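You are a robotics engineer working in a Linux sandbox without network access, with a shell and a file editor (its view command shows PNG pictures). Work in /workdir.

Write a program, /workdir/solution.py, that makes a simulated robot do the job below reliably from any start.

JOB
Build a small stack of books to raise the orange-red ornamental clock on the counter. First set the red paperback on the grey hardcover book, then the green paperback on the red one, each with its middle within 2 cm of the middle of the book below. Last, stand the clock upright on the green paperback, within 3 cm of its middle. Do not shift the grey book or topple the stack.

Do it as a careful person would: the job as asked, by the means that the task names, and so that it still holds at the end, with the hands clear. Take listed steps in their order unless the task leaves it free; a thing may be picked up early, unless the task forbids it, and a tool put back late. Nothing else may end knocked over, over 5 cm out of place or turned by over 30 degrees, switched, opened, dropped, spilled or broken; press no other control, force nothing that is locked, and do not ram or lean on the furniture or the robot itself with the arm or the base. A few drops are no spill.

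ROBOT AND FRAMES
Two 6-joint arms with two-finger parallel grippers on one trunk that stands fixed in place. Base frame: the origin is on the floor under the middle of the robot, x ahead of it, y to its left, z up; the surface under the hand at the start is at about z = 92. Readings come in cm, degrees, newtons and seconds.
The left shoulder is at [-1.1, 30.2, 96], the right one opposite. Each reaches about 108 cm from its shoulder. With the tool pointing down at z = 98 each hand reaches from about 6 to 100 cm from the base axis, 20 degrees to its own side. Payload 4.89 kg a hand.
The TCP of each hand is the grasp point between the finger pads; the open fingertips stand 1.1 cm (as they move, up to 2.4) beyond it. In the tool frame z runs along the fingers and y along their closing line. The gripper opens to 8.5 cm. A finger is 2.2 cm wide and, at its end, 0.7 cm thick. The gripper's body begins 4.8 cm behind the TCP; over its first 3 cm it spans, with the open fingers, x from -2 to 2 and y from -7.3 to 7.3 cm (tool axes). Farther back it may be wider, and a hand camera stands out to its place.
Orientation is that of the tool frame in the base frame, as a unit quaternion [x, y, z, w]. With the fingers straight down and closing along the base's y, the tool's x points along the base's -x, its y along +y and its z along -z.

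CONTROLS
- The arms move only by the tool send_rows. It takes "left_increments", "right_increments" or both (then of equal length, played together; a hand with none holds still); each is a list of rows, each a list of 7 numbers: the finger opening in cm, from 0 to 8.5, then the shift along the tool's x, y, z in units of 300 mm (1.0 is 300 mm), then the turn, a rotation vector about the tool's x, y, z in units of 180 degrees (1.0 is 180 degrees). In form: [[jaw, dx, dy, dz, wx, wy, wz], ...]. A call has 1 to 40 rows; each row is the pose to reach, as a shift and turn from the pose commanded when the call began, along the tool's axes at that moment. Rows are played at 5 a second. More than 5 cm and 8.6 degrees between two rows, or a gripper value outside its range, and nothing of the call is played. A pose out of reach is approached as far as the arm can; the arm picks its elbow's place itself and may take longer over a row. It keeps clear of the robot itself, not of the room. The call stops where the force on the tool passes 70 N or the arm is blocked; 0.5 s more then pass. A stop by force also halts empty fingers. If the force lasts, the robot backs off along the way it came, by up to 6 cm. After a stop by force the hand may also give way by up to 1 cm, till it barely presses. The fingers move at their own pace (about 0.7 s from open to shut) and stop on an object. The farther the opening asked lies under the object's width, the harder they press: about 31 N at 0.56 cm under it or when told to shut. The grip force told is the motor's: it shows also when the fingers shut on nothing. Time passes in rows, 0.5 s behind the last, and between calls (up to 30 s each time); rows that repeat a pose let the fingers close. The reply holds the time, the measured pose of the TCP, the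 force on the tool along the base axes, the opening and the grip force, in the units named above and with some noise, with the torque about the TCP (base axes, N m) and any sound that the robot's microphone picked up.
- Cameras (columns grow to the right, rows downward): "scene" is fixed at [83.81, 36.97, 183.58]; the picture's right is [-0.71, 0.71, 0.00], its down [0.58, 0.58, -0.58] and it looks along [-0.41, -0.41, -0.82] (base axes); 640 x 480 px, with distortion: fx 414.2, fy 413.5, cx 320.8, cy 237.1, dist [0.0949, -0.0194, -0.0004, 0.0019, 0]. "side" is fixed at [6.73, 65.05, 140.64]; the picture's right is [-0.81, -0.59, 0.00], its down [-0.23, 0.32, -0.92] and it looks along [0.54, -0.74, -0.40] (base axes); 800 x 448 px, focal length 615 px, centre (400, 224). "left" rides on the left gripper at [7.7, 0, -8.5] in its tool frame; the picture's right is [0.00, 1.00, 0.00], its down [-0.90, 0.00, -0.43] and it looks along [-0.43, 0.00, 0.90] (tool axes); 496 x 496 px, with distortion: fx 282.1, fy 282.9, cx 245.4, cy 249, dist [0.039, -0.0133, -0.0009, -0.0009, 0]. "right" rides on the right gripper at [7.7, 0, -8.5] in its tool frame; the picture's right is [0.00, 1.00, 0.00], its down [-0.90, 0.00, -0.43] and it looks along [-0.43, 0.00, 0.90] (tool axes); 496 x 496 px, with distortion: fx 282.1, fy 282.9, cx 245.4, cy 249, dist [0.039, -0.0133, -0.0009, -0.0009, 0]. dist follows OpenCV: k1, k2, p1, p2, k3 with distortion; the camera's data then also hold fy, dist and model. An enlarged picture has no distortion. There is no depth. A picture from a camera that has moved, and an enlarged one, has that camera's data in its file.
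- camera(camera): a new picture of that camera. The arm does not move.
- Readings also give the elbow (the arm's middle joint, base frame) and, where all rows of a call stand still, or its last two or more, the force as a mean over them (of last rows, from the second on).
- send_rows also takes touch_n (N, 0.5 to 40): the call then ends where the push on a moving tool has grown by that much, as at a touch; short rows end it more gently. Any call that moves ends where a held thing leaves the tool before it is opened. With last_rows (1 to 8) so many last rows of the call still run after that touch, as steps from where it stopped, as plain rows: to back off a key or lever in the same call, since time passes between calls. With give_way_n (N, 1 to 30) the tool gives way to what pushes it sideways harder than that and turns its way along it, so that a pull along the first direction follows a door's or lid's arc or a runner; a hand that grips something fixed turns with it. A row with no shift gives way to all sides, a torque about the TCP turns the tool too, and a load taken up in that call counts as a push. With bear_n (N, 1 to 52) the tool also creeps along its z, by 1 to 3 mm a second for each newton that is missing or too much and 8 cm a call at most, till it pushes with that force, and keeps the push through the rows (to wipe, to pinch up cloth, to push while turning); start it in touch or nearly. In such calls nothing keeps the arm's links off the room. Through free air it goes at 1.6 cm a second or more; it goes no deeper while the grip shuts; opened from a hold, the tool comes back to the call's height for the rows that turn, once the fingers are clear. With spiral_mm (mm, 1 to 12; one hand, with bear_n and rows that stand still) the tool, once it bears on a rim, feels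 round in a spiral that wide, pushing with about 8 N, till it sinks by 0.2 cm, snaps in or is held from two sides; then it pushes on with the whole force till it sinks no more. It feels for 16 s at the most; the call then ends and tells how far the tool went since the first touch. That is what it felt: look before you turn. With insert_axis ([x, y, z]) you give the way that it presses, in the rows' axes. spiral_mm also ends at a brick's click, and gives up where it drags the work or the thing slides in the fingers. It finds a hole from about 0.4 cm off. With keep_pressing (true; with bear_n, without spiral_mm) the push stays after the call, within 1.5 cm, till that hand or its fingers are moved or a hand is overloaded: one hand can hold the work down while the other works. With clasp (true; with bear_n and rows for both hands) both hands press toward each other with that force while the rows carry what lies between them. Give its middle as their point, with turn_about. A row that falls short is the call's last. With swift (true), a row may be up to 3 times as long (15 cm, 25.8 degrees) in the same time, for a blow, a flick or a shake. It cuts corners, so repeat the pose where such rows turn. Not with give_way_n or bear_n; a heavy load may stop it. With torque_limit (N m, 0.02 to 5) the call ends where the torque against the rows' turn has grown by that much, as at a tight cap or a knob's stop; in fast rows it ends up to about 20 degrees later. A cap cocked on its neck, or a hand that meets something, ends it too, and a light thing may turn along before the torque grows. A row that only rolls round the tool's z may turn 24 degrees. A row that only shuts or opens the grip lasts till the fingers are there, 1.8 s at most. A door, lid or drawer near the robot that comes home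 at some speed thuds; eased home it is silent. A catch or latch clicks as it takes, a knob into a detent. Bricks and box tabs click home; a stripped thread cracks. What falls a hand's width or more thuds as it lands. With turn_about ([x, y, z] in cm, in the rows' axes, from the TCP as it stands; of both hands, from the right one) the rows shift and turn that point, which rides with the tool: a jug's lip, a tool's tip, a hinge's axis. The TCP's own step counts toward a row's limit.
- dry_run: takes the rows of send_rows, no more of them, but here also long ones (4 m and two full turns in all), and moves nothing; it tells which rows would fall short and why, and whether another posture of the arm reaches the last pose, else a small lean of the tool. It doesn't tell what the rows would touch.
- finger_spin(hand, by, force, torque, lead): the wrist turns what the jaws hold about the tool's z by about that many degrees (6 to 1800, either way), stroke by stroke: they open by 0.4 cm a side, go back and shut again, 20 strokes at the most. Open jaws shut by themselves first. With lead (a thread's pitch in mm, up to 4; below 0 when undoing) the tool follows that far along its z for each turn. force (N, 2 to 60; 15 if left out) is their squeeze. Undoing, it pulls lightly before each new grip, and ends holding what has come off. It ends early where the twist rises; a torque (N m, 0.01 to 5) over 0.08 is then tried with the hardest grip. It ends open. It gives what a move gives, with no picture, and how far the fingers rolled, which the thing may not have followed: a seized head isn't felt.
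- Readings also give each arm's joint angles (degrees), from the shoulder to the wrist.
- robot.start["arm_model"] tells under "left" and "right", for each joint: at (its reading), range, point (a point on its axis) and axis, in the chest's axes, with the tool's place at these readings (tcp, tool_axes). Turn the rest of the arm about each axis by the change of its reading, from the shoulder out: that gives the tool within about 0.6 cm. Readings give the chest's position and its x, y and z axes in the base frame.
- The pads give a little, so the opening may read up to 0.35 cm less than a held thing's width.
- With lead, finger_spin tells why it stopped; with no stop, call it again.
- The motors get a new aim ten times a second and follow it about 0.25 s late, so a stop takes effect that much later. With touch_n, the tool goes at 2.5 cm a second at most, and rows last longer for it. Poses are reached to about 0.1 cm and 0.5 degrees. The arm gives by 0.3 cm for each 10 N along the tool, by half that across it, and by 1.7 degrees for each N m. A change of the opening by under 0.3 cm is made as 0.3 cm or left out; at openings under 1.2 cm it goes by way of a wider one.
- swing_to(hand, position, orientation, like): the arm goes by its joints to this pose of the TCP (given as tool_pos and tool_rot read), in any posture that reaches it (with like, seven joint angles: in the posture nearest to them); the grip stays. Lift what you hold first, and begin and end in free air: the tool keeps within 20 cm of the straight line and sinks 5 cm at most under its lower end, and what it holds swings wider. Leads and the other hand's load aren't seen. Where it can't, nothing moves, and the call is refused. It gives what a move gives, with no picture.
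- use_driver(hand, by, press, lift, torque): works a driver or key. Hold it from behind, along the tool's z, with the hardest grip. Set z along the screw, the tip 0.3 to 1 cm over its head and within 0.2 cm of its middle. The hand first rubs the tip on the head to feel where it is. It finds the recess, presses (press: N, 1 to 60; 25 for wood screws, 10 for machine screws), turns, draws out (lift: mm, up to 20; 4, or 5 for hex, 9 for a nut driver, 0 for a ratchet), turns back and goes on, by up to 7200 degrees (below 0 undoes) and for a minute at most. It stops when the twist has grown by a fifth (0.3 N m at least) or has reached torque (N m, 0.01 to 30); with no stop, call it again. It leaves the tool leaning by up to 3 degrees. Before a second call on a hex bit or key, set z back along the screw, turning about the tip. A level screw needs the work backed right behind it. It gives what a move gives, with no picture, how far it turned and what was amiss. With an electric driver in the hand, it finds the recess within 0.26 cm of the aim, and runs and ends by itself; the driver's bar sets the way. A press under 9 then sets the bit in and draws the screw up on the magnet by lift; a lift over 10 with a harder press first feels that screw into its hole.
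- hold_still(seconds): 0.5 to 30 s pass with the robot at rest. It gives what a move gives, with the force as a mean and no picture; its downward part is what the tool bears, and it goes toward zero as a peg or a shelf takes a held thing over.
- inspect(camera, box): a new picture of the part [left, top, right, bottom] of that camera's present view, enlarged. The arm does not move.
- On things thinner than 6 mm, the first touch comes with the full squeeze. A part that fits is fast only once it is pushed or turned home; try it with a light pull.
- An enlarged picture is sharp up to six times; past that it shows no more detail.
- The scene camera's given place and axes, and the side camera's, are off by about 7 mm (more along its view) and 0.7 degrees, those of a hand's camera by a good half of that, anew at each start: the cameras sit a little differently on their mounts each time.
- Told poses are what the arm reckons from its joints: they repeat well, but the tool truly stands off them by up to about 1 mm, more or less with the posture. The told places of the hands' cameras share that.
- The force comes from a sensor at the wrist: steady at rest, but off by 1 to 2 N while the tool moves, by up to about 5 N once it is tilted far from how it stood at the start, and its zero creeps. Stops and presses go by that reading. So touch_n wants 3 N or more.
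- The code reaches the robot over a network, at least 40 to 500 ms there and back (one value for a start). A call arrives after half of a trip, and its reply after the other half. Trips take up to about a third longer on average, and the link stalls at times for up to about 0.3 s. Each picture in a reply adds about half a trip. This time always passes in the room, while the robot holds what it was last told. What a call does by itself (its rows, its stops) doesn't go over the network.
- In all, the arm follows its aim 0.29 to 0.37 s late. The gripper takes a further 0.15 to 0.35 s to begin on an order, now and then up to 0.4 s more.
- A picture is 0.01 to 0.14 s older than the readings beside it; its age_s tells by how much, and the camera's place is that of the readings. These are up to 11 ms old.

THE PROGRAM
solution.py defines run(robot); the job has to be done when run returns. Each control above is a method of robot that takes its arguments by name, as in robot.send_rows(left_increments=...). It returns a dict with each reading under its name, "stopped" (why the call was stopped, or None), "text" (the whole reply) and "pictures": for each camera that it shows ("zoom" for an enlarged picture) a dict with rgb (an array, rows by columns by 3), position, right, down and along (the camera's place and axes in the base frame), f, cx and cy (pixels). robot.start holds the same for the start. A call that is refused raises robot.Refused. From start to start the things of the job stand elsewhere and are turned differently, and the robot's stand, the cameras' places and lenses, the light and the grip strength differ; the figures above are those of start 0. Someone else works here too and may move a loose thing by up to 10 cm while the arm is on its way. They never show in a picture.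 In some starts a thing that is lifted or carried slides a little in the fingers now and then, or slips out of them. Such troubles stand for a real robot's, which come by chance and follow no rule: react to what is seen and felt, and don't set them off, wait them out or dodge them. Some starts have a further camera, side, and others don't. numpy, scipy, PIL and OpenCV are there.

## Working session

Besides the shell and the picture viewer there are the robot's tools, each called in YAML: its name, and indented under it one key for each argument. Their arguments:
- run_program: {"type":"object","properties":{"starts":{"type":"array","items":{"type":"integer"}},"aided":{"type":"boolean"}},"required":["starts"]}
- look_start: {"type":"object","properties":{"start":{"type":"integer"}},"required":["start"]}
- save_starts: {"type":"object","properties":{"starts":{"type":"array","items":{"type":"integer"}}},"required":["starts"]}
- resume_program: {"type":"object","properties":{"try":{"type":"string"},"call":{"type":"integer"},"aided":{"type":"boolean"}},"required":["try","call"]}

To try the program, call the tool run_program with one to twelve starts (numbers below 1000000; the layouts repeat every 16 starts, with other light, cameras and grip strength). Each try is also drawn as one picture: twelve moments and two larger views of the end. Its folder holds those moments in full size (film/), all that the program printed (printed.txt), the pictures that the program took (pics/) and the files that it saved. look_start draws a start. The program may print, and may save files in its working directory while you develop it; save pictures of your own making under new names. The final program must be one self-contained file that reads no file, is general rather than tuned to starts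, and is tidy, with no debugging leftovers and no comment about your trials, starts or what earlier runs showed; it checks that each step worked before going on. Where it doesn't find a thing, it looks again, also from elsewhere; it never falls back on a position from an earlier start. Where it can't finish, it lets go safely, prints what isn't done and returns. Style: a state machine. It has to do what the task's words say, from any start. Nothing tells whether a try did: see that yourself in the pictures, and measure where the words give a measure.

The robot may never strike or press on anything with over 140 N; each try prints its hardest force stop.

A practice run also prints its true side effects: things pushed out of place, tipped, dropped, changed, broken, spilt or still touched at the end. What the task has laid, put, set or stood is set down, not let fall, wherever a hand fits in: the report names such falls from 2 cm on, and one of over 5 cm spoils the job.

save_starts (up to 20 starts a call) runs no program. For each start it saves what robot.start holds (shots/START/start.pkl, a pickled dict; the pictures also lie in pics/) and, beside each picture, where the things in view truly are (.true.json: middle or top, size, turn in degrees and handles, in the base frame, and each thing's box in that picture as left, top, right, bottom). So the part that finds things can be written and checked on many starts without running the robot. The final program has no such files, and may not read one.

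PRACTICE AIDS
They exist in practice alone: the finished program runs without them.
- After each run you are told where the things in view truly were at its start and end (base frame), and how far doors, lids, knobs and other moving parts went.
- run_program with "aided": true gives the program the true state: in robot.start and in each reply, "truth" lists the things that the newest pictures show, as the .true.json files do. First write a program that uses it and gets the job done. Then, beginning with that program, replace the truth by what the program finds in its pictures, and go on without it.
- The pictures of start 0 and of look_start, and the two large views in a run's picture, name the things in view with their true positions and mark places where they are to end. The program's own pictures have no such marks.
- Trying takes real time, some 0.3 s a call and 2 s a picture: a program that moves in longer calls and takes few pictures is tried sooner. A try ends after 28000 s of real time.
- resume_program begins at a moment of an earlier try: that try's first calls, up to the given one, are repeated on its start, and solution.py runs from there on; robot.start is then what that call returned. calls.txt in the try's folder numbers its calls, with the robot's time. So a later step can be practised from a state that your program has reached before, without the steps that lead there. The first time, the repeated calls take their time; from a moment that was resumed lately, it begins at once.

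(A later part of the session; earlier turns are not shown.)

run_program:
  starts: [4,6,10,7,11,13,14,15]
  aided: true

```text
start 4: the program ran to its end; ended at 860 s after 307 calls; force stops 0; side effects: none; picture: runs/033_start4/film.png
truly, at the start (base frame, cm): paperback middle [44.8, -20.0, 100.7], turned 0.0 degrees; book middle [63.8, 6.0, 93.6], turned -180.0 degrees; paperback middle [73.7, 28.0, 93.5], turned 178.0 degrees; ceramic clock middle [92.2, -30.4, 101.3], turned -108.0 degrees; wash temperature dial middle [40.6, -12.1, 81.9], turned to -60.0 degrees (shut -60.0, open 60.0)
truly, at the end (base frame, cm): paperback middle [64.0, 5.7, 96.9], turned -77.0 degrees; book middle [63.8, 6.0, 93.6], turned 107.0 degrees; paperback middle [64.2, 5.3, 100.1], turned 103.0 degrees; ceramic clock middle [92.2, -30.4, 101.3], turned -108.0 degrees; detergent drawer middle [46.6, 17.6, 78.8], slid to 0.0 (shut 0.0, open 15.0)
truly, parts that move: wash temperature dial turns from -60 (shut) to 60 (open) degrees: -60 at the start, -60 to -60 on the way, -60 at the end; detergent drawer slides from 0 (shut) to 150 (open) mm: 0 at the start, 0 to 0 on the way, 0 at the end; wash program dial turns from 0 (shut) to 260 (open) degrees: 0 at the start, 0 to 0 on the way, 0 at the end; galley light switch turns from -6 (shut) to 6 (open) degrees: 6 at the start, 6 to 6 on the way, 6 at the end; galley faucet lever turns from 0 (shut) to 45 (open) degrees: 0 at the start, 0 to 0 on the way, 0 at the end; tester plus contact arm turns from 0 (shut) to 100 (open) degrees: 100 at the start, 100 to 100 on the way, 100 at the end; tester button slides from 0 (shut) to 3 (open) mm: -0 at the start, -0 to -0 on the way, -0 at the end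; charging dock switch turns from -25 (shut) to 25 (open) degrees: -25 at the start, -25 to -25 on the way, -25 at the end
APPROACH: the green paperback shows in a new place each time
APPROACH: the red paperback shows in a new place each time
GRASP: the grip missed the clock
CHOOSE: no grip on the clock is in reach and clear
CHOOSE: no grip on the clock is in reach and clear
CHOOSE: no grip on the clock is in reach and clear
done: the red paperback is on the grey hardcover, 0.6 cm from its middle
done: the green paperback is on the red paperback, 0.6 cm from its middle
not done: the clock is not on the middle of the green paperback

start 6: the program ran to its end; ended at 331 s after 129 calls; force stops 0; side effects: none; picture: runs/033_start6/film.png
truly, at the start (base frame, cm): paperback middle [62.2, -104.3, 86.4], turned 142.0 degrees; book middle [48.7, -4.0, 93.6], turned -180.0 degrees; paperback middle [58.7, 18.0, 93.5], turned 178.0 degrees; ceramic clock middle [74.6, -40.8, 101.3], turned -108.0 degrees
truly, at the end (base frame, cm): paperback middle [48.4, -3.3, 96.9], turned 111.0 degrees; book middle [48.8, -4.0, 93.6], turned -74.0 degrees; paperback middle [48.2, -3.2, 100.1], turned -71.0 degrees; ceramic clock middle [48.0, -2.9, 110.9], turned -132.0 degrees; wash temperature dial middle [25.6, -22.1, 81.9], turned to -60.0 degrees (shut -60.0, open 60.0)
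truly, parts that move: detergent drawer slides from 0 (shut) to 150 (open) mm: 0 at the start, 0 to 0 on the way, 0 at the end; wash temperature dial turns from -60 (shut) to 60 (open) degrees: -60 at the start, -60 to -60 on the way, -60 at the end; tester plus contact arm turns from 0 (shut) to 100 (open) degrees: 100 at the start, 100 to 100 on the way, 100 at the end; tester button slides from 0 (shut) to 3 (open) mm: -0 at the start, -0 to -0 on the way, -0 at the end; charging dock switch turns from -25 (shut) to 25 (open) degrees: -25 at the start, -25 to -25 on the way, -25 at the end; ultrasonic cleaner lid turns from 0 (shut) to 100 (open) degrees: -0 at the start, -0 to -0 on the way, -0 at the end; wash program dial turns from 0 (shut) to 260 (open) degrees: 0 at the start, 0 to 0 on the way, 0 at the end; washer start button slides from 0 (shut) to 3 (open) mm: -0 at the start, -0 to -0 on the way, -0 at the end
done: the red paperback is on the grey hardcover, 1.2 cm from its middle
done: the green paperback is on the red paperback, 0.4 cm from its middle
done: the clock is on the green paperback, 0.5 cm from its middle

start 10: the program ran to its end; ended at 217 s after 90 calls; force stops 0; side effects: none; picture: runs/033_start10/film.png
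truly, at the start (base frame, cm): paperback middle [56.5, -34.1, 100.7], turned 0.0 degrees; book middle [48.7, 1.0, 93.6], turned -180.0 degrees; paperback middle [58.7, 23.0, 93.5], turned 178.0 degrees; ceramic clock middle [76.6, -37.7, 101.3], turned -108.0 degrees
truly, at the end (base frame, cm): paperback middle [49.8, 0.5, 96.9], turned -101.0 degrees; book middle [48.8, 1.0, 93.6], turned 126.0 degrees; paperback middle [49.9, 0.3, 100.1], turned 71.0 degrees; ceramic clock middle [49.5, 0.3, 110.9], turned -132.0 degrees; detergent drawer middle [31.6, 12.6, 78.8], slid to 0.0 (shut 0.0, open 15.0); galley light switch middle [93.3, 9.5, 111.5], turned to 6.0 degrees (shut -6.0, open 6.0)
truly, parts that move: detergent drawer slides from 0 (shut) to 150 (open) mm: 0 at the start, 0 to 0 on the way, 0 at the end; tester plus contact arm turns from 0 (shut) to 100 (open) degrees: 100 at the start, 100 to 100 on the way, 100 at the end; galley faucet lever turns from 0 (shut) to 45 (open) degrees: 0 at the start, 0 to 0 on the way, 0 at the end; galley light switch turns from -6 (shut) to 6 (open) degrees: 6 at the start, 6 to 6 on the way, 6 at the end
done: the red paperback is on the grey hardcover, 1.6 cm from its middle
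done: the green paperback is on the red paperback, 0.5 cm from its middle
done: the clock is on the green paperback, 0.2 cm from its middle

start 7: the program ran to its end; ended at 481 s after 194 calls; force stops 0; side effects: none; picture: runs/033_start7/film.png
truly, at the start (base frame, cm): paperback middle [37.2, -39.0, 100.7], turned 0.0 degrees; book middle [48.8, -4.0, 93.6], turned -180.0 degrees; paperback middle [58.7, 18.0, 93.5], turned 178.0 degrees; ceramic clock middle [59.2, -28.6, 101.3], turned -108.0 degrees
truly, at the end (base frame, cm): paperback middle [47.7, -4.0, 96.9], turned -58.0 degrees; book middle [48.8, -4.0, 93.6], turned 41.0 degrees; paperback middle [48.7, -4.0, 100.1], turned 40.0 degrees; ceramic clock middle [48.0, -4.6, 110.9], turned -131.0 degrees; detergent drawer middle [31.6, 7.6, 78.8], slid to 0.0 (shut 0.0, open 15.0)
truly, parts that move: detergent drawer slides from 0 (shut) to 150 (open) mm: 0 at the start, 0 to 0 on the way, 0 at the end; wash temperature dial turns from -60 (shut) to 60 (open) degrees: -60 at the start, -60 to -60 on the way, -60 at the end; washer soak button slides from 0 (shut) to 3 (open) mm: -0 at the start, -0 to -0 on the way, -0 at the end; galley faucet lever turns from 0 (shut) to 45 (open) degrees: 0 at the start, 0 to 0 on the way, 0 at the end; galley light switch turns from -6 (shut) to 6 (open) degrees: 6 at the start, 6 to 6 on the way, 6 at the end
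done: the red paperback is on the grey hardcover, 0.1 cm from its middle
done: the green paperback is on the red paperback, 0.4 cm from its middle
done: the clock is on the green paperback, 0.3 cm from its middle

start 11: the program ran to its end; ended at 298 s after 129 calls; force stops 0; side effects: none; picture: runs/033_start11/film.png
truly, at the start (base frame, cm): paperback middle [41.6, -41.2, 100.7], turned 0.0 degrees; book middle [53.8, 1.0, 93.6], turned -180.0 degrees; paperback middle [63.7, 23.0, 93.5], turned 178.0 degrees; ceramic clock middle [73.2, -21.8, 101.3], turned -108.0 degrees; detergent drawer middle [36.6, 12.6, 78.8], slid to 0.0 (shut 0.0, open 15.0)
truly, at the end (base frame, cm): paperback middle [54.0, 0.6, 96.9], turned 83.0 degrees; book middle [53.7, 1.0, 93.6], turned 140.0 degrees; paperback middle [54.2, 0.8, 100.1], turned -93.0 degrees; ceramic clock middle [54.1, 1.1, 110.9], turned -132.0 degrees; detergent drawer middle [36.6, 12.6, 78.8], slid to 0.0 (shut 0.0, open 15.0)
truly, parts that move: detergent drawer slides from 0 (shut) to 150 (open) mm: 0 at the start, 0 to 0 on the way, 0 at the end; wash temperature dial turns from -60 (shut) to 60 (open) degrees: -60 at the start, -60 to -60 on the way, -60 at the end; washer soak button slides from 0 (shut) to 3 (open) mm: -0 at the start, -0 to -0 on the way, -0 at the end; galley faucet lever turns from 0 (shut) to 45 (open) degrees: 0 at the start, 0 to 0 on the way, 0 at the end; galley light switch turns from -6 (shut) to 6 (open) degrees: 6 at the start, 6 to 6 on the way, 6 at the end
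done: the red paperback is on the grey hardcover, 1.0 cm from its middle
done: the green paperback is on the red paperback, 0.3 cm from its middle
done: the clock is on the green paperback, 0.6 cm from its middle

start 13: the program ran to its end; ended at 180 s after 86 calls; force stops 0; side effects: none; picture: runs/033_start13/film.png
truly, at the start (base frame, cm): paperback middle [44.0, -28.9, 100.7], turned 0.0 degrees; book middle [48.8, 1.0, 93.6], turned -180.0 degrees; paperback middle [58.7, 23.0, 93.5], turned 178.0 degrees; ceramic clock middle [66.9, -14.0, 101.3], turned -108.0 degrees
truly, at the end (base frame, cm): paperback middle [48.1, 0.6, 96.9], turned -23.0 degrees; book middle [48.8, 1.0, 93.6], turned 58.0 degrees; paperback middle [48.3, 0.8, 100.1], turned 104.0 degrees; ceramic clock middle [48.2, 0.4, 110.9], turned -134.0 degrees; wash temperature dial middle [25.6, -17.1, 81.9], turned to -60.0 degrees (shut -60.0, open 60.0); detergent drawer middle [31.6, 12.6, 78.8], slid to 0.0 (shut 0.0, open 15.0)
truly, parts that move: detergent drawer slides from 0 (shut) to 150 (open) mm: 0 at the start, 0 to 0 on the way, 0 at the end; wash temperature dial turns from -60 (shut) to 60 (open) degrees: -60 at the start, -60 to -60 on the way, -60 at the end; wash program dial turns from 0 (shut) to 260 (open) degrees: 0 at the start, 0 to 0 on the way, 0 at the end; washer start button slides from 0 (shut) to 3 (open) mm: -0 at the start, -0 to -0 on the way, -0 at the end; washer power button slides from 0 (shut) to 3 (open) mm: -0 at the start, -0 to -0 on the way, -0 at the end; washer delay button slides from 0 (shut) to 3 (open) mm: -0 at the start, -0 to -0 on the way, -0 at the end; washer extra rinse button slides from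 0 (shut) to 3 (open) mm: -0 at the start, -0 to -0 on the way, -0 at the end; washer soak button slides from 0 (shut) to 3 (open) mm: -0 at the start, -0 to -0 on the way, -0 at the end
done: the red paperback is on the grey hardcover, 1.1 cm from its middle
done: the green paperback is on the red paperback, 0.5 cm from its middle
done: the clock is on the green paperback, 0.1 cm from its middle

start 14: the program ran to its end; ended at 194 s after 82 calls; force stops 0; side effects: none; picture: runs/033_start14/film.png
truly, at the start (base frame, cm): paperback middle [58.5, -31.2, 100.7], turned 0.0 degrees; book middle [53.8, -4.0, 93.6], turned -180.0 degrees; paperback middle [63.7, 18.0, 93.5], turned 178.0 degrees; ceramic clock middle [74.2, -12.1, 101.3], turned -108.0 degrees; detergent drawer middle [36.6, 7.6, 78.8], slid to 0.0 (shut 0.0, open 15.0)
truly, at the end (base frame, cm): paperback middle [54.7, -3.3, 96.9], turned 45.0 degrees; book middle [53.8, -4.0, 93.6], turned -122.0 degrees; paperback middle [55.1, -3.4, 100.1], turned -111.0 degrees; ceramic clock middle [54.8, -3.0, 110.9], turned -134.0 degrees; detergent drawer middle [36.6, 7.6, 78.8], slid to 0.0 (shut 0.0, open 15.0)
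truly, parts that move: detergent drawer slides from 0 (shut) to 150 (open) mm: 0 at the start, 0 to 0 on the way, 0 at the end; wash temperature dial turns from -60 (shut) to 60 (open) degrees: -60 at the start, -60 to -60 on the way, -60 at the end; galley faucet lever turns from 0 (shut) to 45 (open) degrees: 0 at the start, 0 to 0 on the way, 0 at the end; galley light switch turns from -6 (shut) to 6 (open) degrees: 6 at the start, 6 to 6 on the way, 6 at the end
done: the red paperback is on the grey hardcover, 0.9 cm from its middle
done: the green paperback is on the red paperback, 0.6 cm from its middle
done: the clock is on the green paperback, 0.3 cm from its middle

start 15: the program ran to its end; ended at 190 s after 90 calls; force stops 0; side effects: none; picture: runs/033_start15/film.png
truly, at the start (base frame, cm): paperback middle [51.1, -31.4, 100.7], turned 0.0 degrees; book middle [48.8, 1.0, 93.6], turned -180.0 degrees; paperback middle [58.7, 23.0, 93.5], turned 178.0 degrees; ceramic clock middle [80.9, -22.8, 101.3], turned -108.0 degrees
truly, at the end (base frame, cm): paperback middle [49.4, 0.7, 96.9], turned -33.0 degrees; book middle [48.8, 1.0, 93.6], turned 142.0 degrees; paperback middle [49.7, 0.6, 100.1], turned -127.0 degrees; ceramic clock middle [49.4, 0.8, 110.9], turned -132.0 degrees; detergent drawer middle [31.6, 12.6, 78.8], slid to 0.0 (shut 0.0, open 15.0)
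truly, parts that move: detergent drawer slides from 0 (shut) to 150 (open) mm: 0 at the start, 0 to 0 on the way, 0 at the end; wash temperature dial turns from -60 (shut) to 60 (open) degrees: -60 at the start, -60 to -60 on the way, -60 at the end; galley faucet lever turns from 0 (shut) to 45 (open) degrees: 0 at the start, 0 to 0 on the way, 0 at the end; galley light switch turns from -6 (shut) to 6 (open) degrees: 6 at the start, 6 to 6 on the way, 6 at the end
done: the red paperback is on the grey hardcover, 0.9 cm from its middle
done: the green paperback is on the red paperback, 0.3 cm from its middle
done: the clock is on the green paperback, 0.2 cm from its middle
```

```bash
cd /workdir/dev; cat story.py; grep -v '^  #' ../runs/033_start4/log.txt | cut -c1-260 | head -150
```

```text
import re,sys,glob,pickle,numpy as np
for f in sorted(sum((glob.glob(f'/workdir/runs/{p}*/log.txt') for p in sys.argv[1:]),[])):
    out=[];prev={};d=f.rsplit('/',1)[0]
    for l in open(f):
        m=re.match(r'   plan \S+ (\w+) (\w+) (\w+)',l)
        if m: out.append(f'{m[1]}>{m[2]}:{m[3][0]}')
        if re.match(r'(GRASP|RELEASE|SLIDE) ',l): out.append(l[0].lower() if l[0]!='R' else 'rel')
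        if re.match(r'[A-Z_]+: ',l): out.append('!'+l[:40].strip())
        m=re.match(r'  see(\d+) ',l)
        if m:
            st=pickle.load(open(f'{d}/see{m[1]}.pkl','rb'))
            for n,t in st['truth'].items():
                c=np.array(t['centre'])
                if n in prev and n!=st['held'] and prev[n][1]!=n and np.linalg.norm(c-prev[n][0])>0.8: out.append(f'[{n} moved {np.linalg.norm(c-prev[n][0]):.1f}@{m[1]}]')
                prev[n]=(c,st['held'])
    print(d.split('/')[-1],*out)
  see0 #0 5.9s green (74.9 28.0 93.5) s0 q0.93/159 d0.73 e(1.2 -0.0 -0.0) | red (45.2 -20.1 100.8) s0 q0.79/159 d0.57 e(0.4 -0.1 0.1) | clock MISSING best 0.66 | grey (63.5 6.0 93.6) s0 q0.77/435 d0.72 e(-0.3 -0.0 -0.0)
SURVEY None
LOOK None
  see1 #5 4.3s green (74.3 28.0 93.5) s0 q0.93/147 d0.52 e(0.6 -0.0 -0.0) | red (45.0 -20.2 100.8) s0 q0.87/123 d0.63 e(0.2 -0.2 0.1) | clock (66.8 -97.4 86.3) s0 q0.86/108 d3.90 e(-25.4 -67.0 -15.0) | grey (64.0 5.2 93.6) s0 q0.92/400 d0.34 e(0.2 -0.8 -0.0)
CHOOSE None
   plan 0.7s red grey Pinch ['right'] cost 0.0 (0, -1) [-0. -0. -1.]
APPROACH red
  see2 #9 1.8s green (74.3 27.9 93.5) s0 q0.83/101 d0.80 e(0.6 -0.1 -0.0) | red (44.8 -20.0 100.8) s0 q0.79/173 d0.44 e(0.0 -0.0 0.1) | clock (66.8 -97.3 86.3) s0 q0.85/108 d3.91 e(-25.4 -66.9 -15.0) | grey (63.9 5.4 93.6) s0 q0.85/400 d0.47 e(0.1 -0.6 -0.0)
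GRASP red
CARRY red
  see3 #16 1.4s green (74.3 27.8 93.5) s0 q0.91/92 d0.67 e(0.6 -0.2 -0.0) | red (56.2 -5.5 109.4) s31 q0.81/173 d0.28 e(-0.2 0.1 0.4) | clock (66.8 -97.3 86.3) s0 q0.86/108 d3.87 e(-25.4 -66.9 -15.0) | grey (63.9 5.5 93.6) s0 q0.78/322 d0.48 e(0.1 -0.5 -0.0)
     in hand [ 4.7 -0.3 -0.1] [-1.    0.03  0.01]
CARRY red
  see4 #20 1.1s green (74.2 27.8 93.5) s0 q0.88/85 d0.72 e(0.5 -0.2 -0.0) | red (65.7 5.5 106.6) s35 q0.80/161 d0.30 e(-0.4 0.1 0.3) | clock (66.8 -97.3 86.3) s0 kept(0.00/16) e(-25.4 -66.9 -15.0) | grey (63.9 5.6 93.6) s0 q0.80/299 d0.60 e(0.1 -0.4 -0.0)
     in hand [ 4.6 -0.3 -0.1] [-1.    0.03  0.  ]
SET_DOWN red
  see5 #25 1.5s green (74.2 27.8 93.5) s0 q0.91/92 d0.66 e(0.5 -0.2 -0.0) | red (65.6 5.6 101.8) s35 q0.77/180 d0.30 e(-0.5 0.2 0.2) | clock (66.8 -97.5 86.3) s0 q0.86/108 d3.91 e(-25.4 -67.1 -15.0) | grey (63.9 5.6 93.6) s0 q0.81/265 d0.59 e(0.2 -0.4 -0.0)
     in hand [ 4.6 -0.3 -0.1] [-1.    0.03 -0.  ]
RELEASE red
SURVEY red
LOOK red
  see6 #32 1.4s green (74.1 27.9 93.5) s0 q0.92/149 d0.54 e(0.4 -0.1 -0.0) | red (65.2 5.3 96.9) s0 q0.88/192 d0.44 e(0.2 -0.2 0.0) | clock (66.8 -97.5 86.3) s0 q0.85/108 d3.90 e(-25.4 -67.1 -15.0) | grey (63.9 5.6 93.6) s0 q0.84/352 d0.51 e(0.1 -0.4 -0.0)
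CHOOSE red
   plan 0.3s red grey Clasp ['left', 'right'] cost 3.208749107336984 (0, -1) [ 0.02 -0.5  -0.87] [-0.02  0.5  -0.87]
APPROACH red
  see7 #38 0.9s green (74.1 28.1 93.5) s0 q0.93/92 d0.57 e(0.4 0.1 -0.0) | red (65.3 5.3 96.9) s0 q0.78/232 d0.51 e(0.3 -0.2 -0.0) | clock (66.8 -97.5 86.3) s0 q0.00/0 d1000.00 e(-25.4 -67.1 -15.0) | grey (63.9 5.6 93.6) s0 q0.70/215 d0.76 e(0.1 -0.4 -0.0)
GRASP red
CARRY red
  see8 #49 1.5s green (74.1 28.1 93.5) s0 kept(0.86/66,0.91/61,0.70/75,0.79/54,0.68/83,0.86/66,0.42/78,0.64/72,0.75/53,0.87/62,0.69/77,0.44/84,0.55/84,0.86/66,0.86/66,0.86/66,0.86/66,0.86/66,0.86/66,0.44/62,0.44/62,0.51/59,0.50/94,0.79/94,0.60/94,0.50/94,0.80/
     in hand [-0.3  7.  -0.3] [-0.2 -6.9 -0.3] [ 0.   -0.48  0.87] [-0.    0.49  0.87]
SET_DOWN red
  see9 #54 1.4s green (74.1 28.1 93.5) s0 kept(0.89/62,0.91/59,0.80/52,0.65/78,0.52/91,0.89/62,0.61/85,0.42/86,0.75/52,0.53/84,0.44/77,0.64/78,0.86/61,0.27/65,0.89/62,0.89/62,0.89/62,0.89/62,0.89/62,0.89/62,0.45/58,0.42/59,0.45/58,0.50/92,0.87/75,0.51/91,0.56/
     in hand [-0.3  7.  -0.3] [-0.2 -7.  -0.2] [-0.   -0.48  0.88] [-0.    0.49  0.87]
RELEASE red
SURVEY red
LOOK red
  see10 #61 1.3s green (74.1 28.0 93.5) s0 q0.92/149 d0.53 e(0.4 0.0 -0.0) | red (64.2 5.4 96.9) s0 q0.89/186 d0.42 e(0.2 -0.3 0.0) | clock (66.8 -97.4 86.3) s0 q0.82/108 d4.20 e(-25.4 -67.0 -15.0) | grey (63.9 5.7 93.6) s0 q0.84/344 d0.46 e(0.1 -0.3 -0.0)
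CHOOSE red
   plan 0.2s green red Clasp ['left', 'right'] cost 4.000050279791007 (0, 1) [ 0.   -0.5  -0.87] [-0.    0.34 -0.94]
APPROACH green
  see11 #66 3.8s green (74.1 28.0 93.5) s0 q0.75/216 d0.55 e(0.4 0.0 -0.0) | red (66.3 3.9 96.7) s0 q0.94/70 d1.98 e(2.3 -1.8 -0.2) | clock (66.8 -97.4 86.3) s0 q0.00/0 d1000.00 e(-25.4 -67.0 -15.0) | grey (65.4 5.0 93.6) s0 q0.83/175 d1.12 e(1.6 -1.0 -0.0)
GRASP green
CARRY green
  see12 #80 1.7s green (66.3 3.8 102.2) s1 q0.92/119 d0.36 e(0.2 -0.1 -0.3) | red (64.2 5.9 96.7) s0 q0.85/41 d0.67 e(0.2 0.2 -0.2) | clock (66.8 -97.4 86.3) s0 q0.00/0 d1000.00 e(-25.4 -67.0 -15.0) | grey (66.9 2.1 93.6) s0 q0.87/152 d1.27 e(3.1 -3.9 0.0)
     in hand [0.2 7.  0.7] [ 0.2 -6.8  0.6] [-0.   -0.5  -0.87] [-0.    0.32 -0.95]
CARRY green
  see13 #88 1.2s green (74.9 27.9 95.9) s1 q0.93/127 d0.35 e(0.1 -0.2 -0.3) | red (64.2 5.9 96.7) s0 kept(0.87/71,0.75/67,0.54/43,0.52/36,0.44/58,0.43/54,0.32/37,0.49/42,0.44/31,0.70/56,0.87/70,0.66/86,0.54/47,0.54/80,0.40/85,0.39/78,0.87/71,0.87/71,0.87/71,0.
     in hand [0.2 7.  0.7] [ 0.1 -6.7  0.7] [ 0.   -0.51 -0.86] [-0.    0.31 -0.95]
SET_DOWN green
  see14 #93 1.2s green (74.8 27.9 93.3) s0 q0.92/127 d0.35 e(0.1 -0.2 -0.2) | red (64.2 5.9 96.7) s0 kept(0.88/63,0.77/60,0.34/52,0.35/52,0.56/42,0.37/43,0.52/25,0.57/29,0.69/86,0.65/49,0.57/80,0.38/73,0.39/81,0.88/63,0.56/41,0.88/63,0.88/63,0.88/63,0.88/63,0.
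     in hand [0.3 7.1 0.9] [ 0.1 -6.8  0.7] [-0.   -0.51 -0.86] [ 0.    0.31 -0.95]
RELEASE green
SURVEY green
LOOK green
  see15 #102 1.5s green (75.0 27.9 93.5) s0 q0.92/160 d0.45 e(0.3 -0.2 -0.0) | red (64.2 5.4 96.7) s0 q0.92/196 d0.39 e(0.2 -0.3 -0.2) | clock (66.6 -97.4 86.3) s0 q0.83/108 d3.98 e(-25.6 -67.0 -15.0) | grey (63.9 5.5 93.6) s0 q0.83/332 d0.48 e(0.1 -0.5 -0.0)
CHOOSE green
   plan 0.2s green red Clasp ['left', 'right'] cost 6.001834681734591 (0, 1) [-0.25 -0.43 -0.87] [ 0.17  0.3  -0.94]
APPROACH green
  see16 #108 1.4s green (75.0 27.9 93.5) s0 q0.80/225 d0.50 e(0.3 -0.2 -0.0) | red (66.5 4.3 96.7) s0 q0.93/76 d1.11 e(2.5 -1.4 -0.2) | clock (66.6 -97.4 86.3) s0 q0.00/0 d1000.00 e(-25.6 -67.0 -15.0) | grey (63.9 5.5 93.6) s0 q0.83/180 d0.70 e(0.1 -0.5 -0.0)
CHOOSE green
   plan 0.2s red grey Clasp ['left', 'right'] cost 3.200037583044665 (0, 1) [ 0.   -0.5  -0.87] [-0.    0.5  -0.87]
APPROACH red
  see17 #113 2.7s green (75.1 28.0 93.5) s0 q0.94/78 d0.57 e(0.4 -0.1 -0.0) | red (64.4 5.5 96.7) s0 q0.78/176 d0.54 e(0.4 -0.2 -0.2) | clock (66.6 -97.4 86.3) s0 q0.00/0 d1000.00 e(-25.6 -67.0 -15.0) | grey (64.0 5.6 93.6) s0 q0.72/241 d0.66 e(0.2 -0.4 -0.0)
CHOOSE red
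   plan 0.2s green red Clasp ['left', 'right'] cost 6.012430594237629 (0, 1) [-0.25 -0.43 -0.87] [ 0.17  0.3  -0.94]
APPROACH green
  see18 #118 3.4s green (75.1 27.9 93.5) s0 q0.75/219 d0.57 e(0.4 -0.2 -0.0) | red (66.4 4.3 96.7) s0 q0.93/76 d1.10 e(2.4 -1.4 -0.2) | clock (66.6 -97.4 86.3) s0 q0.00/0 d1000.00 e(-25.6 -67.0 -15.0) | grey (64.0 5.5 93.6) s0 q0.83/182 d0.69 e(0.2 -0.5 -0.0)
CHOOSE green
   plan 0.2s red grey Clasp ['left', 'right'] cost 3.200030044056343 (0, 1) [ 0.   -0.5  -0.87] [-0.    0.5  -0.87]
APPROACH red
  see19 #123 2.7s green (75.2 28.0 93.5) s0 q0.94/78 d0.57 e(0.5 -0.1 -0.0) | red (64.4 5.5 96.7) s0 q0.78/176 d0.55 e(0.4 -0.2 -0.2) | clock (66.6 -97.4 86.3) s0 q0.00/0 d1000.00 e(-25.6 -67.0 -15.0) | grey (64.1 5.7 93.6) s0 q0.75/241 d0.61 e(0.3 -0.3 -0.0)
CHOOSE red
   plan 0.2s green red Clasp ['left', 'right'] cost 6.019769578895135 (0, 1) [-0.25 -0.43 -0.87] [ 0.17  0.3  -0.94]
APPROACH green
  see20 #128 1.6s green (75.1 27.9 93.5) s0 q0.78/212 d0.53 e(0.4 -0.2 -0.0) | red (66.5 4.3 96.7) s0 q0.93/76 d1.11 e(2.5 -1.4 -0.2) | clock (66.6 -97.4 86.3) s0 q0.00/0 d1000.00 e(-25.6 -67.0 -15.0) | grey (64.0 5.6 93.6) s0 q0.82/180 d0.71 e(0.2 -0.4 -0.0)
CHOOSE green
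   plan 0.3s red grey Clasp ['left', 'right'] cost 3.2000272037892414 (0, 1) [ 0.   -0.5  -0.87] [-0.    0.5  -0.87]
APPROACH red
  see21 #133 2.9s green (75.2 28.0 93.5) s0 q0.94/78 d0.57 e(0.5 -0.1 -0.0) | red (64.4 5.5 96.7) s0 q0.79/174 d0.54 e(0.4 -0.2 -0.2) | clock (66.6 -97.4 86.3) s0 q0.00/0 d1000.00 e(-25.6 -67.0 -15.0) | grey (64.1 5.6 93.6) s0 q0.64/244 d0.87 e(0.3 -0.4 -0.0)
CHOOSE red
   plan 0.2s green red Clasp ['left', 'right'] cost 6.021884320487851 (0, 1) [-0.25 -0.43 -0.87] [ 0.17  0.3  -0.94]
APPROACH green
  see22 #138 3.3s green (75.2 28.0 93.5) s0 q0.75/229 d0.55 e(0.5 -0.1 -0.0) | red (66.5 4.3 96.7) s0 q0.93/76 d1.11 e(2.5 -1.4 -0.2) | clock (66.6 -97.4 86.3) s0 q0.00/0 d1000.00 e(-25.6 -67.0 -15.0) | grey (64.0 5.5 93.6) s0 q0.76/175 d0.87 e(0.2 -0.5 -0.0)
APPROACH: the green paperback shows in a new place each time
RECOVER green
  see23 #141 0.5s green (75.1 27.9 93.5) s0 q0.77/211 d0.55 e(0.4 -0.2 -0.0) | red (66.5 4.3 96.7) s0 q0.93/76 d1.10 e(2.5 -1.4 -0.2) | clock (66.6 -97.4 86.3) s0 q0.00/0 d1000.00 e(-25.6 -67.0 -15.0) | grey (64.0 5.5 93.6) s0 q0.83/182 d0.69 e(0.2 -0.5 -0.0)
SURVEY green
LOOK green
  see24 #147 3.7s green (75.1 28.0 93.5) s0 q0.91/161 d0.46 e(0.4 -0.1 -0.0) | red (66.5 4.3 96.7) s0 kept(0.91/196,0.83/198,0.64/175,0.62/171,0.41/135,0.47/159,0.47/159,0.43/145,0.47/129,0.89/182,0.91/196,0.56/198,0.59/205,0.20/246,0.20/241,0.29/164,0.90/182,
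CHOOSE green
   plan 0.3s red grey Clasp ['left', 'right'] cost 3.2000228374034583 (0, 1) [ 0.   -0.5  -0.87] [-0.    0.5  -0.87]
APPROACH red
  see25 #152 3.0s green (75.2 28.0 93.5) s0 q0.94/78 d0.57 e(0.5 -0.1 -0.0) | red (64.4 5.5 96.7) s0 q0.78/176 d0.55 e(0.4 -0.2 -0.2) | clock (66.6 -97.2 86.3) s0 q0.00/0 d1000.00 e(-25.6 -66.8 -15.0) | grey (64.0 5.5 93.6) s0 q0.69/241 d0.73 e(0.2 -0.5 -0.0)
CHOOSE red
   plan 0.3s green red Clasp ['left', 'right'] cost 6.013278980037028 (0, 1) [-0.25 -0.43 -0.87] [ 0.17  0.3  -0.94]
APPROACH green
  see26 #157 3.4s green (75.2 28.0 93.5) s0 q0.74/221 d0.58 e(0.5 -0.1 -0.0) | red (66.5 4.3 96.7) s0 q0.93/76 d1.10 e(2.5 -1.4 -0.2) | clock (66.6 -97.2 86.3) s0 q0.00/0 d1000.00 e(-25.6 -66.8 -15.0) | grey (64.0 5.5 93.6) s0 q0.83/186 d0.71 e(0.2 -0.5 -0.0)
CHOOSE green
   plan 0.3s red grey Clasp ['left', 'right'] cost 3.2000248827279467 (0, 1) [ 0.   -0.5  -0.87] [-0.    0.5  -0.87]
APPROACH red
  see27 #162 3.0s green (75.2 28.0 93.5) s0 q0.94/78 d0.57 e(0.5 -0.1 -0.0) | red (64.4 5.5 96.7) s0 q0.79/174 d0.54 e(0.4 -0.2 -0.2) | clock (66.6 -97.2 86.3) s0 q0.00/0 d1000.00 e(-25.6 -66.8 -15.0) | grey (64.1 5.6 93.6) s0 q0.75/241 d0.60 e(0.3 -0.4 -0.0)
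CHOOSE red
   plan 0.3s green red Clasp ['left', 'right'] cost 6.020296373625377 (0, 1) [-0.25 -0.43 -0.87] [ 0.17  0.3  -0.94]
APPROACH green
  see28 #167 3.3s green (75.2 28.0 93.5) s0 q0.74/225 d0.57 e(0.5 -0.1 -0.0) | red (66.5 4.3 96.7) s0 q0.93/76 d1.10 e(2.5 -1.4 -0.2) | clock (66.6 -97.2 86.3) s0 q0.00/0 d1000.00 e(-25.6 -66.8 -15.0) | grey (64.0 5.6 93.6) s0 q0.82/180 d0.71 e(0.2 -0.4 -0.0)
CHOOSE green
   plan 0.3s red grey Clasp ['left', 'right'] cost 3.2000233981352877 (0, 1) [ 0.   -0.5  -0.87] [-0.    0.5  -0.87]
APPROACH red
  see29 #172 3.0s green (75.2 28.1 93.5) s0 q0.94/78 d0.57 e(0.5 -0.0 -0.0) | red (64.4 5.5 96.7) s0 q0.78/176 d0.55 e(0.4 -0.2 -0.2) | clock (66.6 -97.2 86.3) s0 q0.00/0 d1000.00 e(-25.6 -66.8 -15.0) | grey (64.2 5.6 93.6) s0 q0.67/219 d0.75 e(0.4 -0.4 -0.0)
CHOOSE red
   plan 0.3s green red Clasp ['left', 'right'] cost 6.0271693527115024 (0, 1) [-0.25 -0.43 -0.87] [ 0.17  0.3  -0.94]
APPROACH green
  see30 #177 2.1s green (75.2 28.0 93.5) s0 q0.77/209 d0.54 e(0.5 -0.1 -0.0) | red (66.4 4.3 96.7) s0 q0.93/76 d1.11 e(2.4 -1.4 -0.2) | clock (66.6 -97.2 86.3) s0 q0.00/0 d1000.00 e(-25.6 -66.8 -15.0) | grey (64.1 5.7 93.6) s0 q0.72/199 d0.91 e(0.3 -0.3 -0.0)
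CHOOSE green
   plan 0.3s red grey Clasp ['left', 'right'] cost 3.2000268013084177 (0, 1) [ 0.   -0.5  -0.87] [-0.    0.5  -0.87]
APPROACH red
  see31 #182 3.0s green (75.2 28.0 93.5) s0 q0.94/78 d0.57 e(0.5 -0.1 -0.0) | red (64.4 5.6 96.7) s0 q0.79/174 d0.54 e(0.4 -0.1 -0.2) | clock (66.6 -97.2 86.3) s0 q0.00/0 d1000.00 e(-25.6 -66.8 -15.0) | grey (64.2 6.1 93.6) s0 q0.71/306 d0.64 e(0.4 0.1 -0.0)
APPROACH: the red paperback shows in a new place each time
RECOVER red
  see32 #185 1.0s green (75.2 28.1 93.5) s0 q0.94/78 d0.57 e(0.5 -0.0 -0.0) | red (64.4 5.6 96.7) s0 q0.79/174 d0.54 e(0.4 -0.1 -0.2) | clock (66.6 -97.2 86.3) s0 q0.00/0 d1000.00 e(-25.6 -66.8 -15.0) | grey (64.2 6.0 93.6) s0 q0.63/244 d0.90 e(0.4 0.0 -0.0)
SURVEY red
LOOK red
  see33 #190 1.4s green (75.2 28.0 93.5) s0 q0.92/161 d0.46 e(0.5 -0.1 -0.0) | red (64.3 5.4 96.7) s0 q0.92/195 d0.40 e(0.3 -0.3 -0.2) | clock (66.6 -97.3 86.3) s0 q0.86/107 d3.82 e(-25.6 -66.9 -15.0) | grey (64.1 5.9 93.6) s0 q0.86/341 d0.43 e(0.3 -0.1 -0.0)
CHOOSE red
   plan 0.2s green red Clasp ['left', 'right'] cost 6.008486686644056 (0, 1) [-0.25 -0.43 -0.87] [ 0.17  0.3  -0.94]
APPROACH green
  see34 #196 3.8s green (75.2 28.0 93.5) s0 q0.74/219 d0.57 e(0.5 -0.1 -0.0) | red (66.5 4.3 96.7) s0 q0.93/76 d1.11 e(2.5 -1.4 -0.2) | clock (66.6 -97.3 86.3) s0 q0.00/0 d1000.00 e(-25.6 -66.9 -15.0) | grey (64.0 5.8 93.6) s0 q0.82/180 d0.72 e(0.2 -0.2 -0.0)
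CHOOSE green
   plan 0.3s red grey Clasp ['left', 'right'] cost 3.2000211103921714 (0, 1) [ 0.   -0.5  -0.87] [-0.    0.5  -0.87]
APPROACH red
  see35 #201 2.8s green (75.2 28.1 93.5) s0 q0.94/78 d0.57 e(0.5 -0.0 -0.0) | red (64.3 5.5 96.9) s0 q0.79/174 d0.54 e(0.3 -0.2 -0.0) | clock (66.6 -97.3 86.3) s0 q0.00/0 d1000.00 e(-25.6 -66.9 -15.0) | grey (64.1 5.8 93.6) s0 q0.77/241 d0.57 e(0.3 -0.2 -0.0)
CHOOSE red
   plan 0.3s green red Clasp ['left', 'right'] cost 6.019518870727823 (0, 1) [-0.25 -0.43 -0.87] [ 0.17  0.3  -0.94]
APPROACH green
  see36 #206 1.0s green (75.2 28.0 93.5) s0 q0.76/223 d0.54 e(0.5 -0.1 -0.0) | red (64.4 5.1 96.9) s0 q0.89/73 d0.73 e(0.4 -0.6 -0.0) | clock (66.6 -97.3 86.3) s0 q0.00/0 d1000.00 e(-25.6 -66.9 -15.0) | grey (64.1 5.8 93.6) s0 kept(0.65/173,0.74/186,0.72/207,0
GRASP green
CARRY green
  see37 #220 1.6s green (64.2 5.1 102.4) s1 q0.92/124 d0.36 e(0.2 -0.2 -0.2) | red (64.4 5.1 96.9) s0 kept(0.88/50,0.86/49,0.70/41,0.69/43,0.15/114,0.27/70,0.88/50,0.88/50,0.88/50,0.88/50,0.88/50,0.88/50,0.39/33,0.88/50,0.39/33,0.66/77,0.32/49,0.66/77,0.66/77,
     in hand [0.2 7.1 0.7] [ 0.3 -6.7  0.7] [ 0.   -0.5  -0.86] [ 0.01  0.32 -0.95]
SET_DOWN green
  see38 #225 1.4s green (64.3 5.2 99.9) s0 q0.89/117 d0.40 e(0.1 -0.1 -0.2) | red (64.4 5.1 96.9) s0 kept(0.52/48,0.76/30,0.18/76,0.10/46,0.19/60,0.24/52,0.52/48,0.46/32,0.54/47,0.52/48,0.54/47,0.52/48,0.44/25,0.00/12,0.44/25,0.22/40,0.03/26,0.48/78,0.27/57,0.
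     in hand [0.2 7.1 0.7] [ 0.3 -6.7  0.7] [ 0.01 -0.5  -0.86] [ 0.01  0.33 -0.94]
RELEASE green
SURVEY green
LOOK green
  see39 #232 2.3s green (64.6 5.0 100.1) s0 q0.89/193 d0.39 e(0.4 -0.3 -0.0) | red (64.4 5.2 96.9) s0 q0.86/59 d0.61 e(0.4 -0.5 -0.0) | clock (66.6 -97.4 86.3) s0 q0.84/107 d4.05 e(-25.6 -67.0 -15.0) | grey (64.0 5.9 93.6) s0 q0.86/326 d0.47 e(0.2 -0.1 -0.0)
CHOOSE green
EXAMINE clock
LOOK clock
  see40 #236 2.3s green (64.5 5.0 100.1) s0 q0.91/145 d0.51 e(0.3 -0.3 -0.0) | red (64.4 5.2 96.9) s0 q0.76/41 d1.26 e(0.4 -0.5 -0.0) | clock (66.7 -97.1 86.4) s9 q0.73/161 d1.20 e(-25.5 -66.7 -14.9) | grey (64.0 5.9 93.6) s0 q0.84/233 d0.69 e(0.2 -0.1 -0.0)
```

View /workdir/runs/033_start4/film.png

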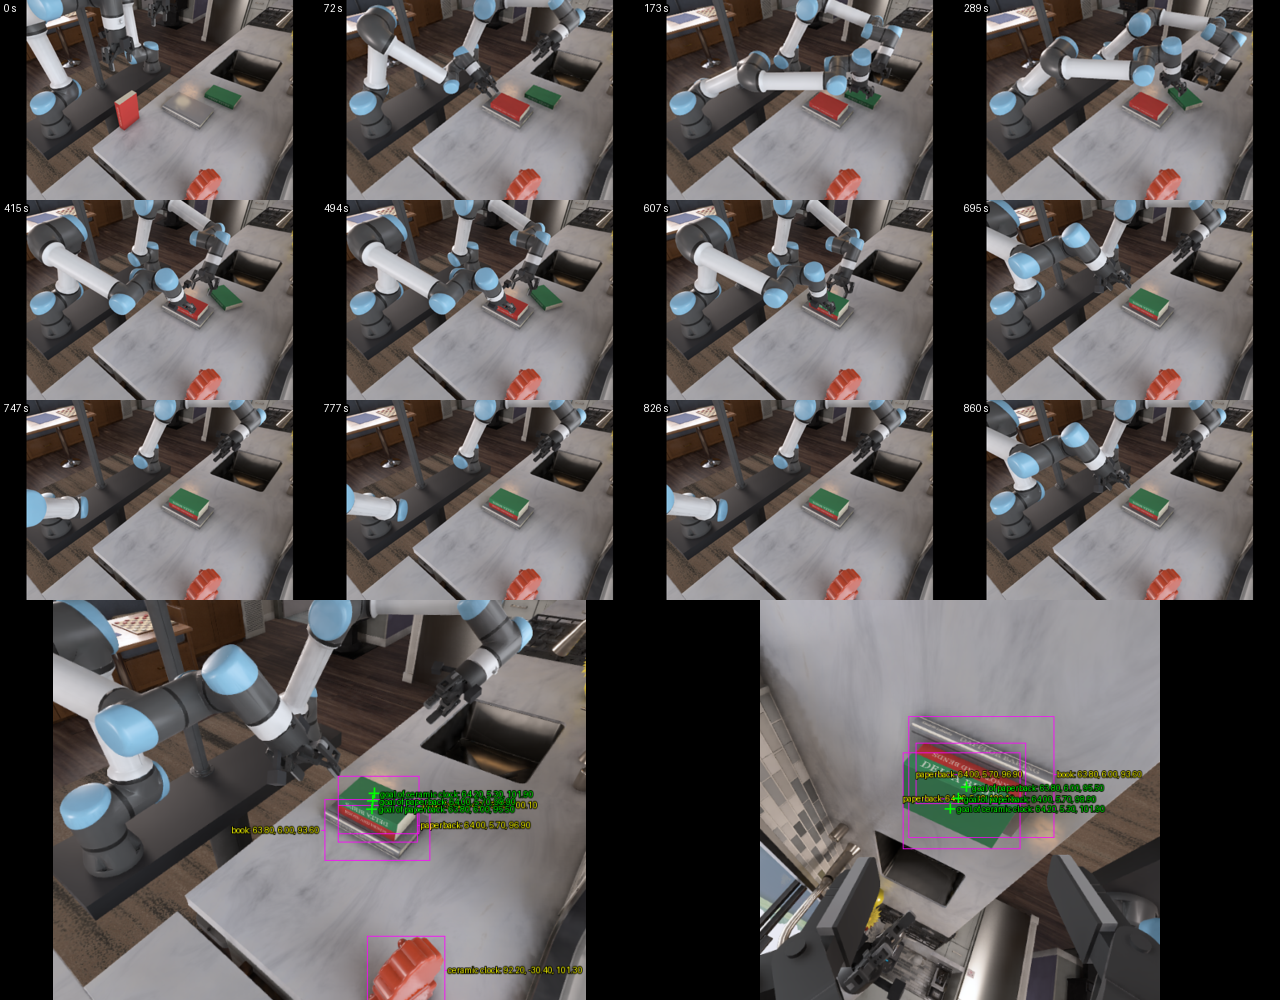

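```bash
cd /workdir/dev; cat t_one.py; cat bench.py; cat errs.py; cat replay.py; cat draw.py; python3 story.py 033; python3 errs.py 033
```

```text
from bench import *
import draw,mont
run,k,name=sys.argv[1],int(sys.argv[2]),sys.argv[3]
sc,views,rgb,st=seq(run,upto=k)
print({a:b['centre'] for a,b in st['truth'].items()}); FITS.clear()
if st['held']: sc.check_held(st['held'],st['thing'],mkgrip(st),views)
sc.update(views,st['held'])
fs=[f for f in FITS if f.name==name]; tr=np.array(st['truth'][name]['centre'])
b=max(fs,key=lambda f:f.score); F=sc.frames[name].copy(); F[:3,3]=tr; t=Fit(name,F,views,sc.others(name),0.4,(0.1,0.1,1e-3,1e-3,1e-3,10))
print(fmt(b),fmt(t)); A=draw.draw_fit(b,rgb,400); B=draw.draw_fit(t,rgb,400)
from PIL import Image
mont.mont(A+[Image.new('RGB',(1,1))]*(4-len(A))+B,4,'/tmp/a.png')
from replay import *
import sys,time,sol
FITS=[]
_f0=Fit.__init__
def _f(s,name,*a,**k): _f0(s,name,*a,**k); s.name=name; FITS.append(s)
Fit.__init__=_f
def mkgrip(st):
    k,tools,across=st['grip']; return Grip(tools,across,0,0,0)
def fmt(f): return '(%.1f %.1f %.1f) s%.0f q%.2f/%.0f sc%.0f d%.1f'%(*f.frame[:3,3],slant(f.frame),f.quality,f.seen,f.score,f.doubt)
def seq(run,N=30,drop=(),verbose=False,upto=None):
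    sc=Scene(); prev=None; bad=n=0; T=0; errs=[]
    for k in range(min(N,len(glob.glob(f'/workdir/runs/{run}/see*.pkl')))):
        views,rgb,tools,st=views_at(run,k); held=st['held']; tr={a:np.array(b['centre']) for a,b in st['truth'].items()}
        if 'side' in drop and len(views)==4: views=views[:3] if k else views[:3]
        if prev and prev!=held and prev in st['frames']:
            F=st['frames'][prev]
            if np.linalg.norm(F[:3,3]-tr[prev])>5: F=sc.frames[prev]
            if slant(F)<3: F=squared(prev,F,tr[prev][2]-np.abs(F[2,:3])@SHAPES[prev].half)
            sc.put(prev,F)
        if upto==k: return sc,views,rgb,st
        t=time.process_time(); FITS.clear()
        if held:
            F=st['thing']
            if np.linalg.norm(F[:3,3]-tr[held])>6 and held in sc.frames: sc.put(held,moved(sc.frames[held],tr[held]-sc.frames[held][:3,3]))
            else: sc.check_held(held,F,mkgrip(st),views)
        sc.update(views,held); T+=time.process_time()-t; prev=held; n+=1; out=[]
        for name in SHAPES:
            lost=name not in sc.frames or False
            e=sc.frames[name][:3,3]-tr[name] if name in sc.frames and name in tr else np.zeros(3); errs.append(np.linalg.norm(e))
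            if lost or np.abs(e).max()>1.2 or verbose:
                fs=[f for f in FITS if f.name==name]; b=max(fs,key=lambda f:f.score)
                near_=min(fs,key=lambda f:np.linalg.norm(f.frame[:3,3]-tr.get(name,0))-0.01*f.score)
                out.append(f'{name}{"*" if name==held else ""} {"LOST" if lost else ""} e{e.round(1)} stay {fmt(fs[0])}'+(f' best {fmt(b)}' if b is not fs[0] else '')+(f' near {fmt(near_)}' if near_ is not b and near_ is not fs[0] else ''))
        if out: bad+=1; print(f'  {run} {k} held={held}:',' | '.join(out))
    print(run,'looks',n,'bad',bad,'rms %.2f'%np.sqrt(np.mean(np.minimum(errs,2)**2)),'%.1fs'%T,flush=True)
if __name__=='__main__':
    for r in sys.argv[2:]: seq(r,int(sys.argv[1]))
import re,sys,glob,numpy as np
for f in sorted(sum((glob.glob(f'/workdir/runs/{p}*/log.txt') for p in sys.argv[1:]),[])):
    E={}
    for l in open(f):
        m=re.match(r'  see(\d+) ',l)
        if not m: continue
        for n,e in re.findall(r'(green|red|clock|grey) \([^|]*e\(([-\d. ]+)\)',l):
            e=np.array(e.split(),float); E.setdefault(n,[]).append((int(m.group(1)),np.hypot(*e[:2])))
    print(f.split('/')[-2], *(f"| {n} med {np.median([x[1] for x in v]):.1f} "+','.join(f'{k}:{e:.1f}' for k,e in v if e>1.3)[:60] for n,v in E.items()))
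import glob,pickle,os,re,numpy as np
from sol import *
import vis
from data import shot
def groups(run):
    fs=sorted(glob.glob(f'/workdir/runs/{run}/pics/*.png')); fs=[f for f in fs if re.search(r'/\d+_(scene|left|right|side)\.png',f)]
    n=len([f for f in fs if '/000_' in f])
    return [fs[i:i+n] for i in range(0,len(fs),n)]
def views_at(run,k,widths={}):
    """k-th look of a run (0 = start)"""
    d,_=shot(0); pics={re.search(r'_(\w+)\.png$',os.path.basename(f)).group(1):vis.load(f) for f in groups(run)[k]}
    balls=[];tools={}
    st=f'/workdir/runs/{run}/see{k}.pkl'; st=pickle.load(open(st,'rb')) if os.path.exists(st) else None
    for h in HANDS:
        p=pics[h]; R=np.column_stack([p['right'],p['down'],p['along']])@CAMERA_AXES.T
        R=Rotation.from_matrix(R).as_matrix(); T=pose(p['position']-R@CAMERA_PLACE,R); tools[h]=T
        a=Arm(h,d); c,r=a.balls(np.nan_to_num(a.joints(T)),widths.get(h,8.5)); balls.append((c[0],r))
    balls=st['balls'] if st else [np.concatenate(x) for x in zip(*balls)]
    return [View(p,c in HANDS,balls) for c,p in pics.items()],[p['rgb'] for p in pics.values()],tools,st
def which(run,num): return next(i for i,g in enumerate(groups(run)) if any(f'/{num:03d}_' in f for f in g))
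from sol import *
def draw_fit(fit,pics,size=300):
    from PIL import Image
    ims=[]
    for shift,view,scale,edges in fit._edges():
        rgb=pics[fit.views.index(view)]
        _,px,runs,nrm,border=edges; px=px+scale*fit.change[shift]
        c=view.project(fit.frame[:3,3]); R=scale*(np.linalg.norm(fit.shape.half)+3); k=size/(2*R)
        M=np.array([[k,0,-k*(c[0]-R)],[0,k,-k*(c[1]-R)]]); im=cv2.warpAffine(rgb,M,(size,size),flags=cv2.INTER_CUBIC)
        slack=math.hypot(1.2,0.15*scale)
        off,st=find_edges(fit.shape,view,edges,scale*fit.change[shift],3*slack)
        for p,r,n,b,o,s_ in zip(px,runs,nrm,border,off,st):
            a=M@np.r_[p-r*.8,1]; e=M@np.r_[p+r*.8,1]
            good=abs(o)<slack and s_>0.3
            cv2.line(im,tuple(a.round().astype(int)),tuple(e.round().astype(int)),((0,255,0) if b else (0,255,255)) if good else (0,0,255),1)
        ims.append(Image.fromarray(im))
    return ims
033_start10 red>grey:P g rel green>red:C g rel clock>green:P g rel
033_start11 red>grey:P g rel green>red:C g rel green>red:C g rel clock>green:P g rel
033_start13 red>grey:P g rel green>red:C g rel clock>green:P g rel
033_start14 red>grey:P g rel green>red:C g rel clock>green:P g rel
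033_start15 red>grey:P g rel green>red:C g rel clock>green:P g rel
033_start4 red>grey:P g rel red>grey:C g rel green>red:C g rel green>red:C red>grey:C green>red:C red>grey:C green>red:C red>grey:C green>red:C !APPROACH: the green paperback shows in a red>grey:C green>red:C red>grey:C green>red:C red>grey:C green>red:C red>grey:C !APPROACH: the red paperback shows in a n green>red:C red>grey:C green>red:C g rel clock>green:P g !GRASP: the grip missed the clock clock>green:P !CHOOSE: no grip on the clock is in reach !CHOOSE: no grip on the clock is in reach !CHOOSE: no grip on the clock is in reach
033_start6 red>grey:S g rel green>red:C [green moved 8.5@12] green>red:C g rel clock>green:P g rel
033_start7 red>grey:P g rel green>red:C red>grey:C [red moved 3.0@8] red>grey:C g rel green>red:C g rel green>None:C g rel green>red:C g rel clock>green:P g rel
033_start10 | green med 0.4  | red med 0.4  | clock med 1.2  | grey med 0.6 
033_start11 | green med 0.3  | red med 0.2 9:1.7,10:1.7 | clock med 0.4  | grey med 0.2 8:2.5,9:2.5,10:2.5
033_start13 | green med 0.4  | red med 0.2  | clock med 0.6  | grey med 0.2 
033_start14 | green med 0.3  | red med 0.2  | clock med 0.6  | grey med 0.4 
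033_start15 | green med 0.1  | red med 0.2  | clock med 0.3  | grey med 0.3 
033_start4 | green med 0.5  | red med 0.4 11:2.9,16:2.9,18:2.8,20:2.9,22:2.9,23:2.9,24:2.9,26:2.9,28:2 | grey med 0.4 11:1.9,12:5.0,13:4.8,14:4.8 | clock med 71.7 1:71.7,2:71.6,3:71.6,4:71.6,5:71.7,6:71.7,7:71.7,8:71.7,9:71
033_start6 | green med 0.6 4:1.4,5:1.4,6:1.5,7:3.8,8:3.4,9:4.1 | red med 0.4 0:4.2 | clock med 1.3 3:1.3,4:1.3,5:1.3,6:1.4,7:1.4,8:1.4,9:1.4,10:1.4,11:1.4,12:1 | grey med 0.4 
033_start7 | green med 0.4  | red med 0.8 17:2.4,18:21.6 | clock med 1.0 9:3.0,10:3.0,11:3.0,12:3.0 | grey med 0.7 7:2.9,10:1.3,11:1.5,12:1.5
```

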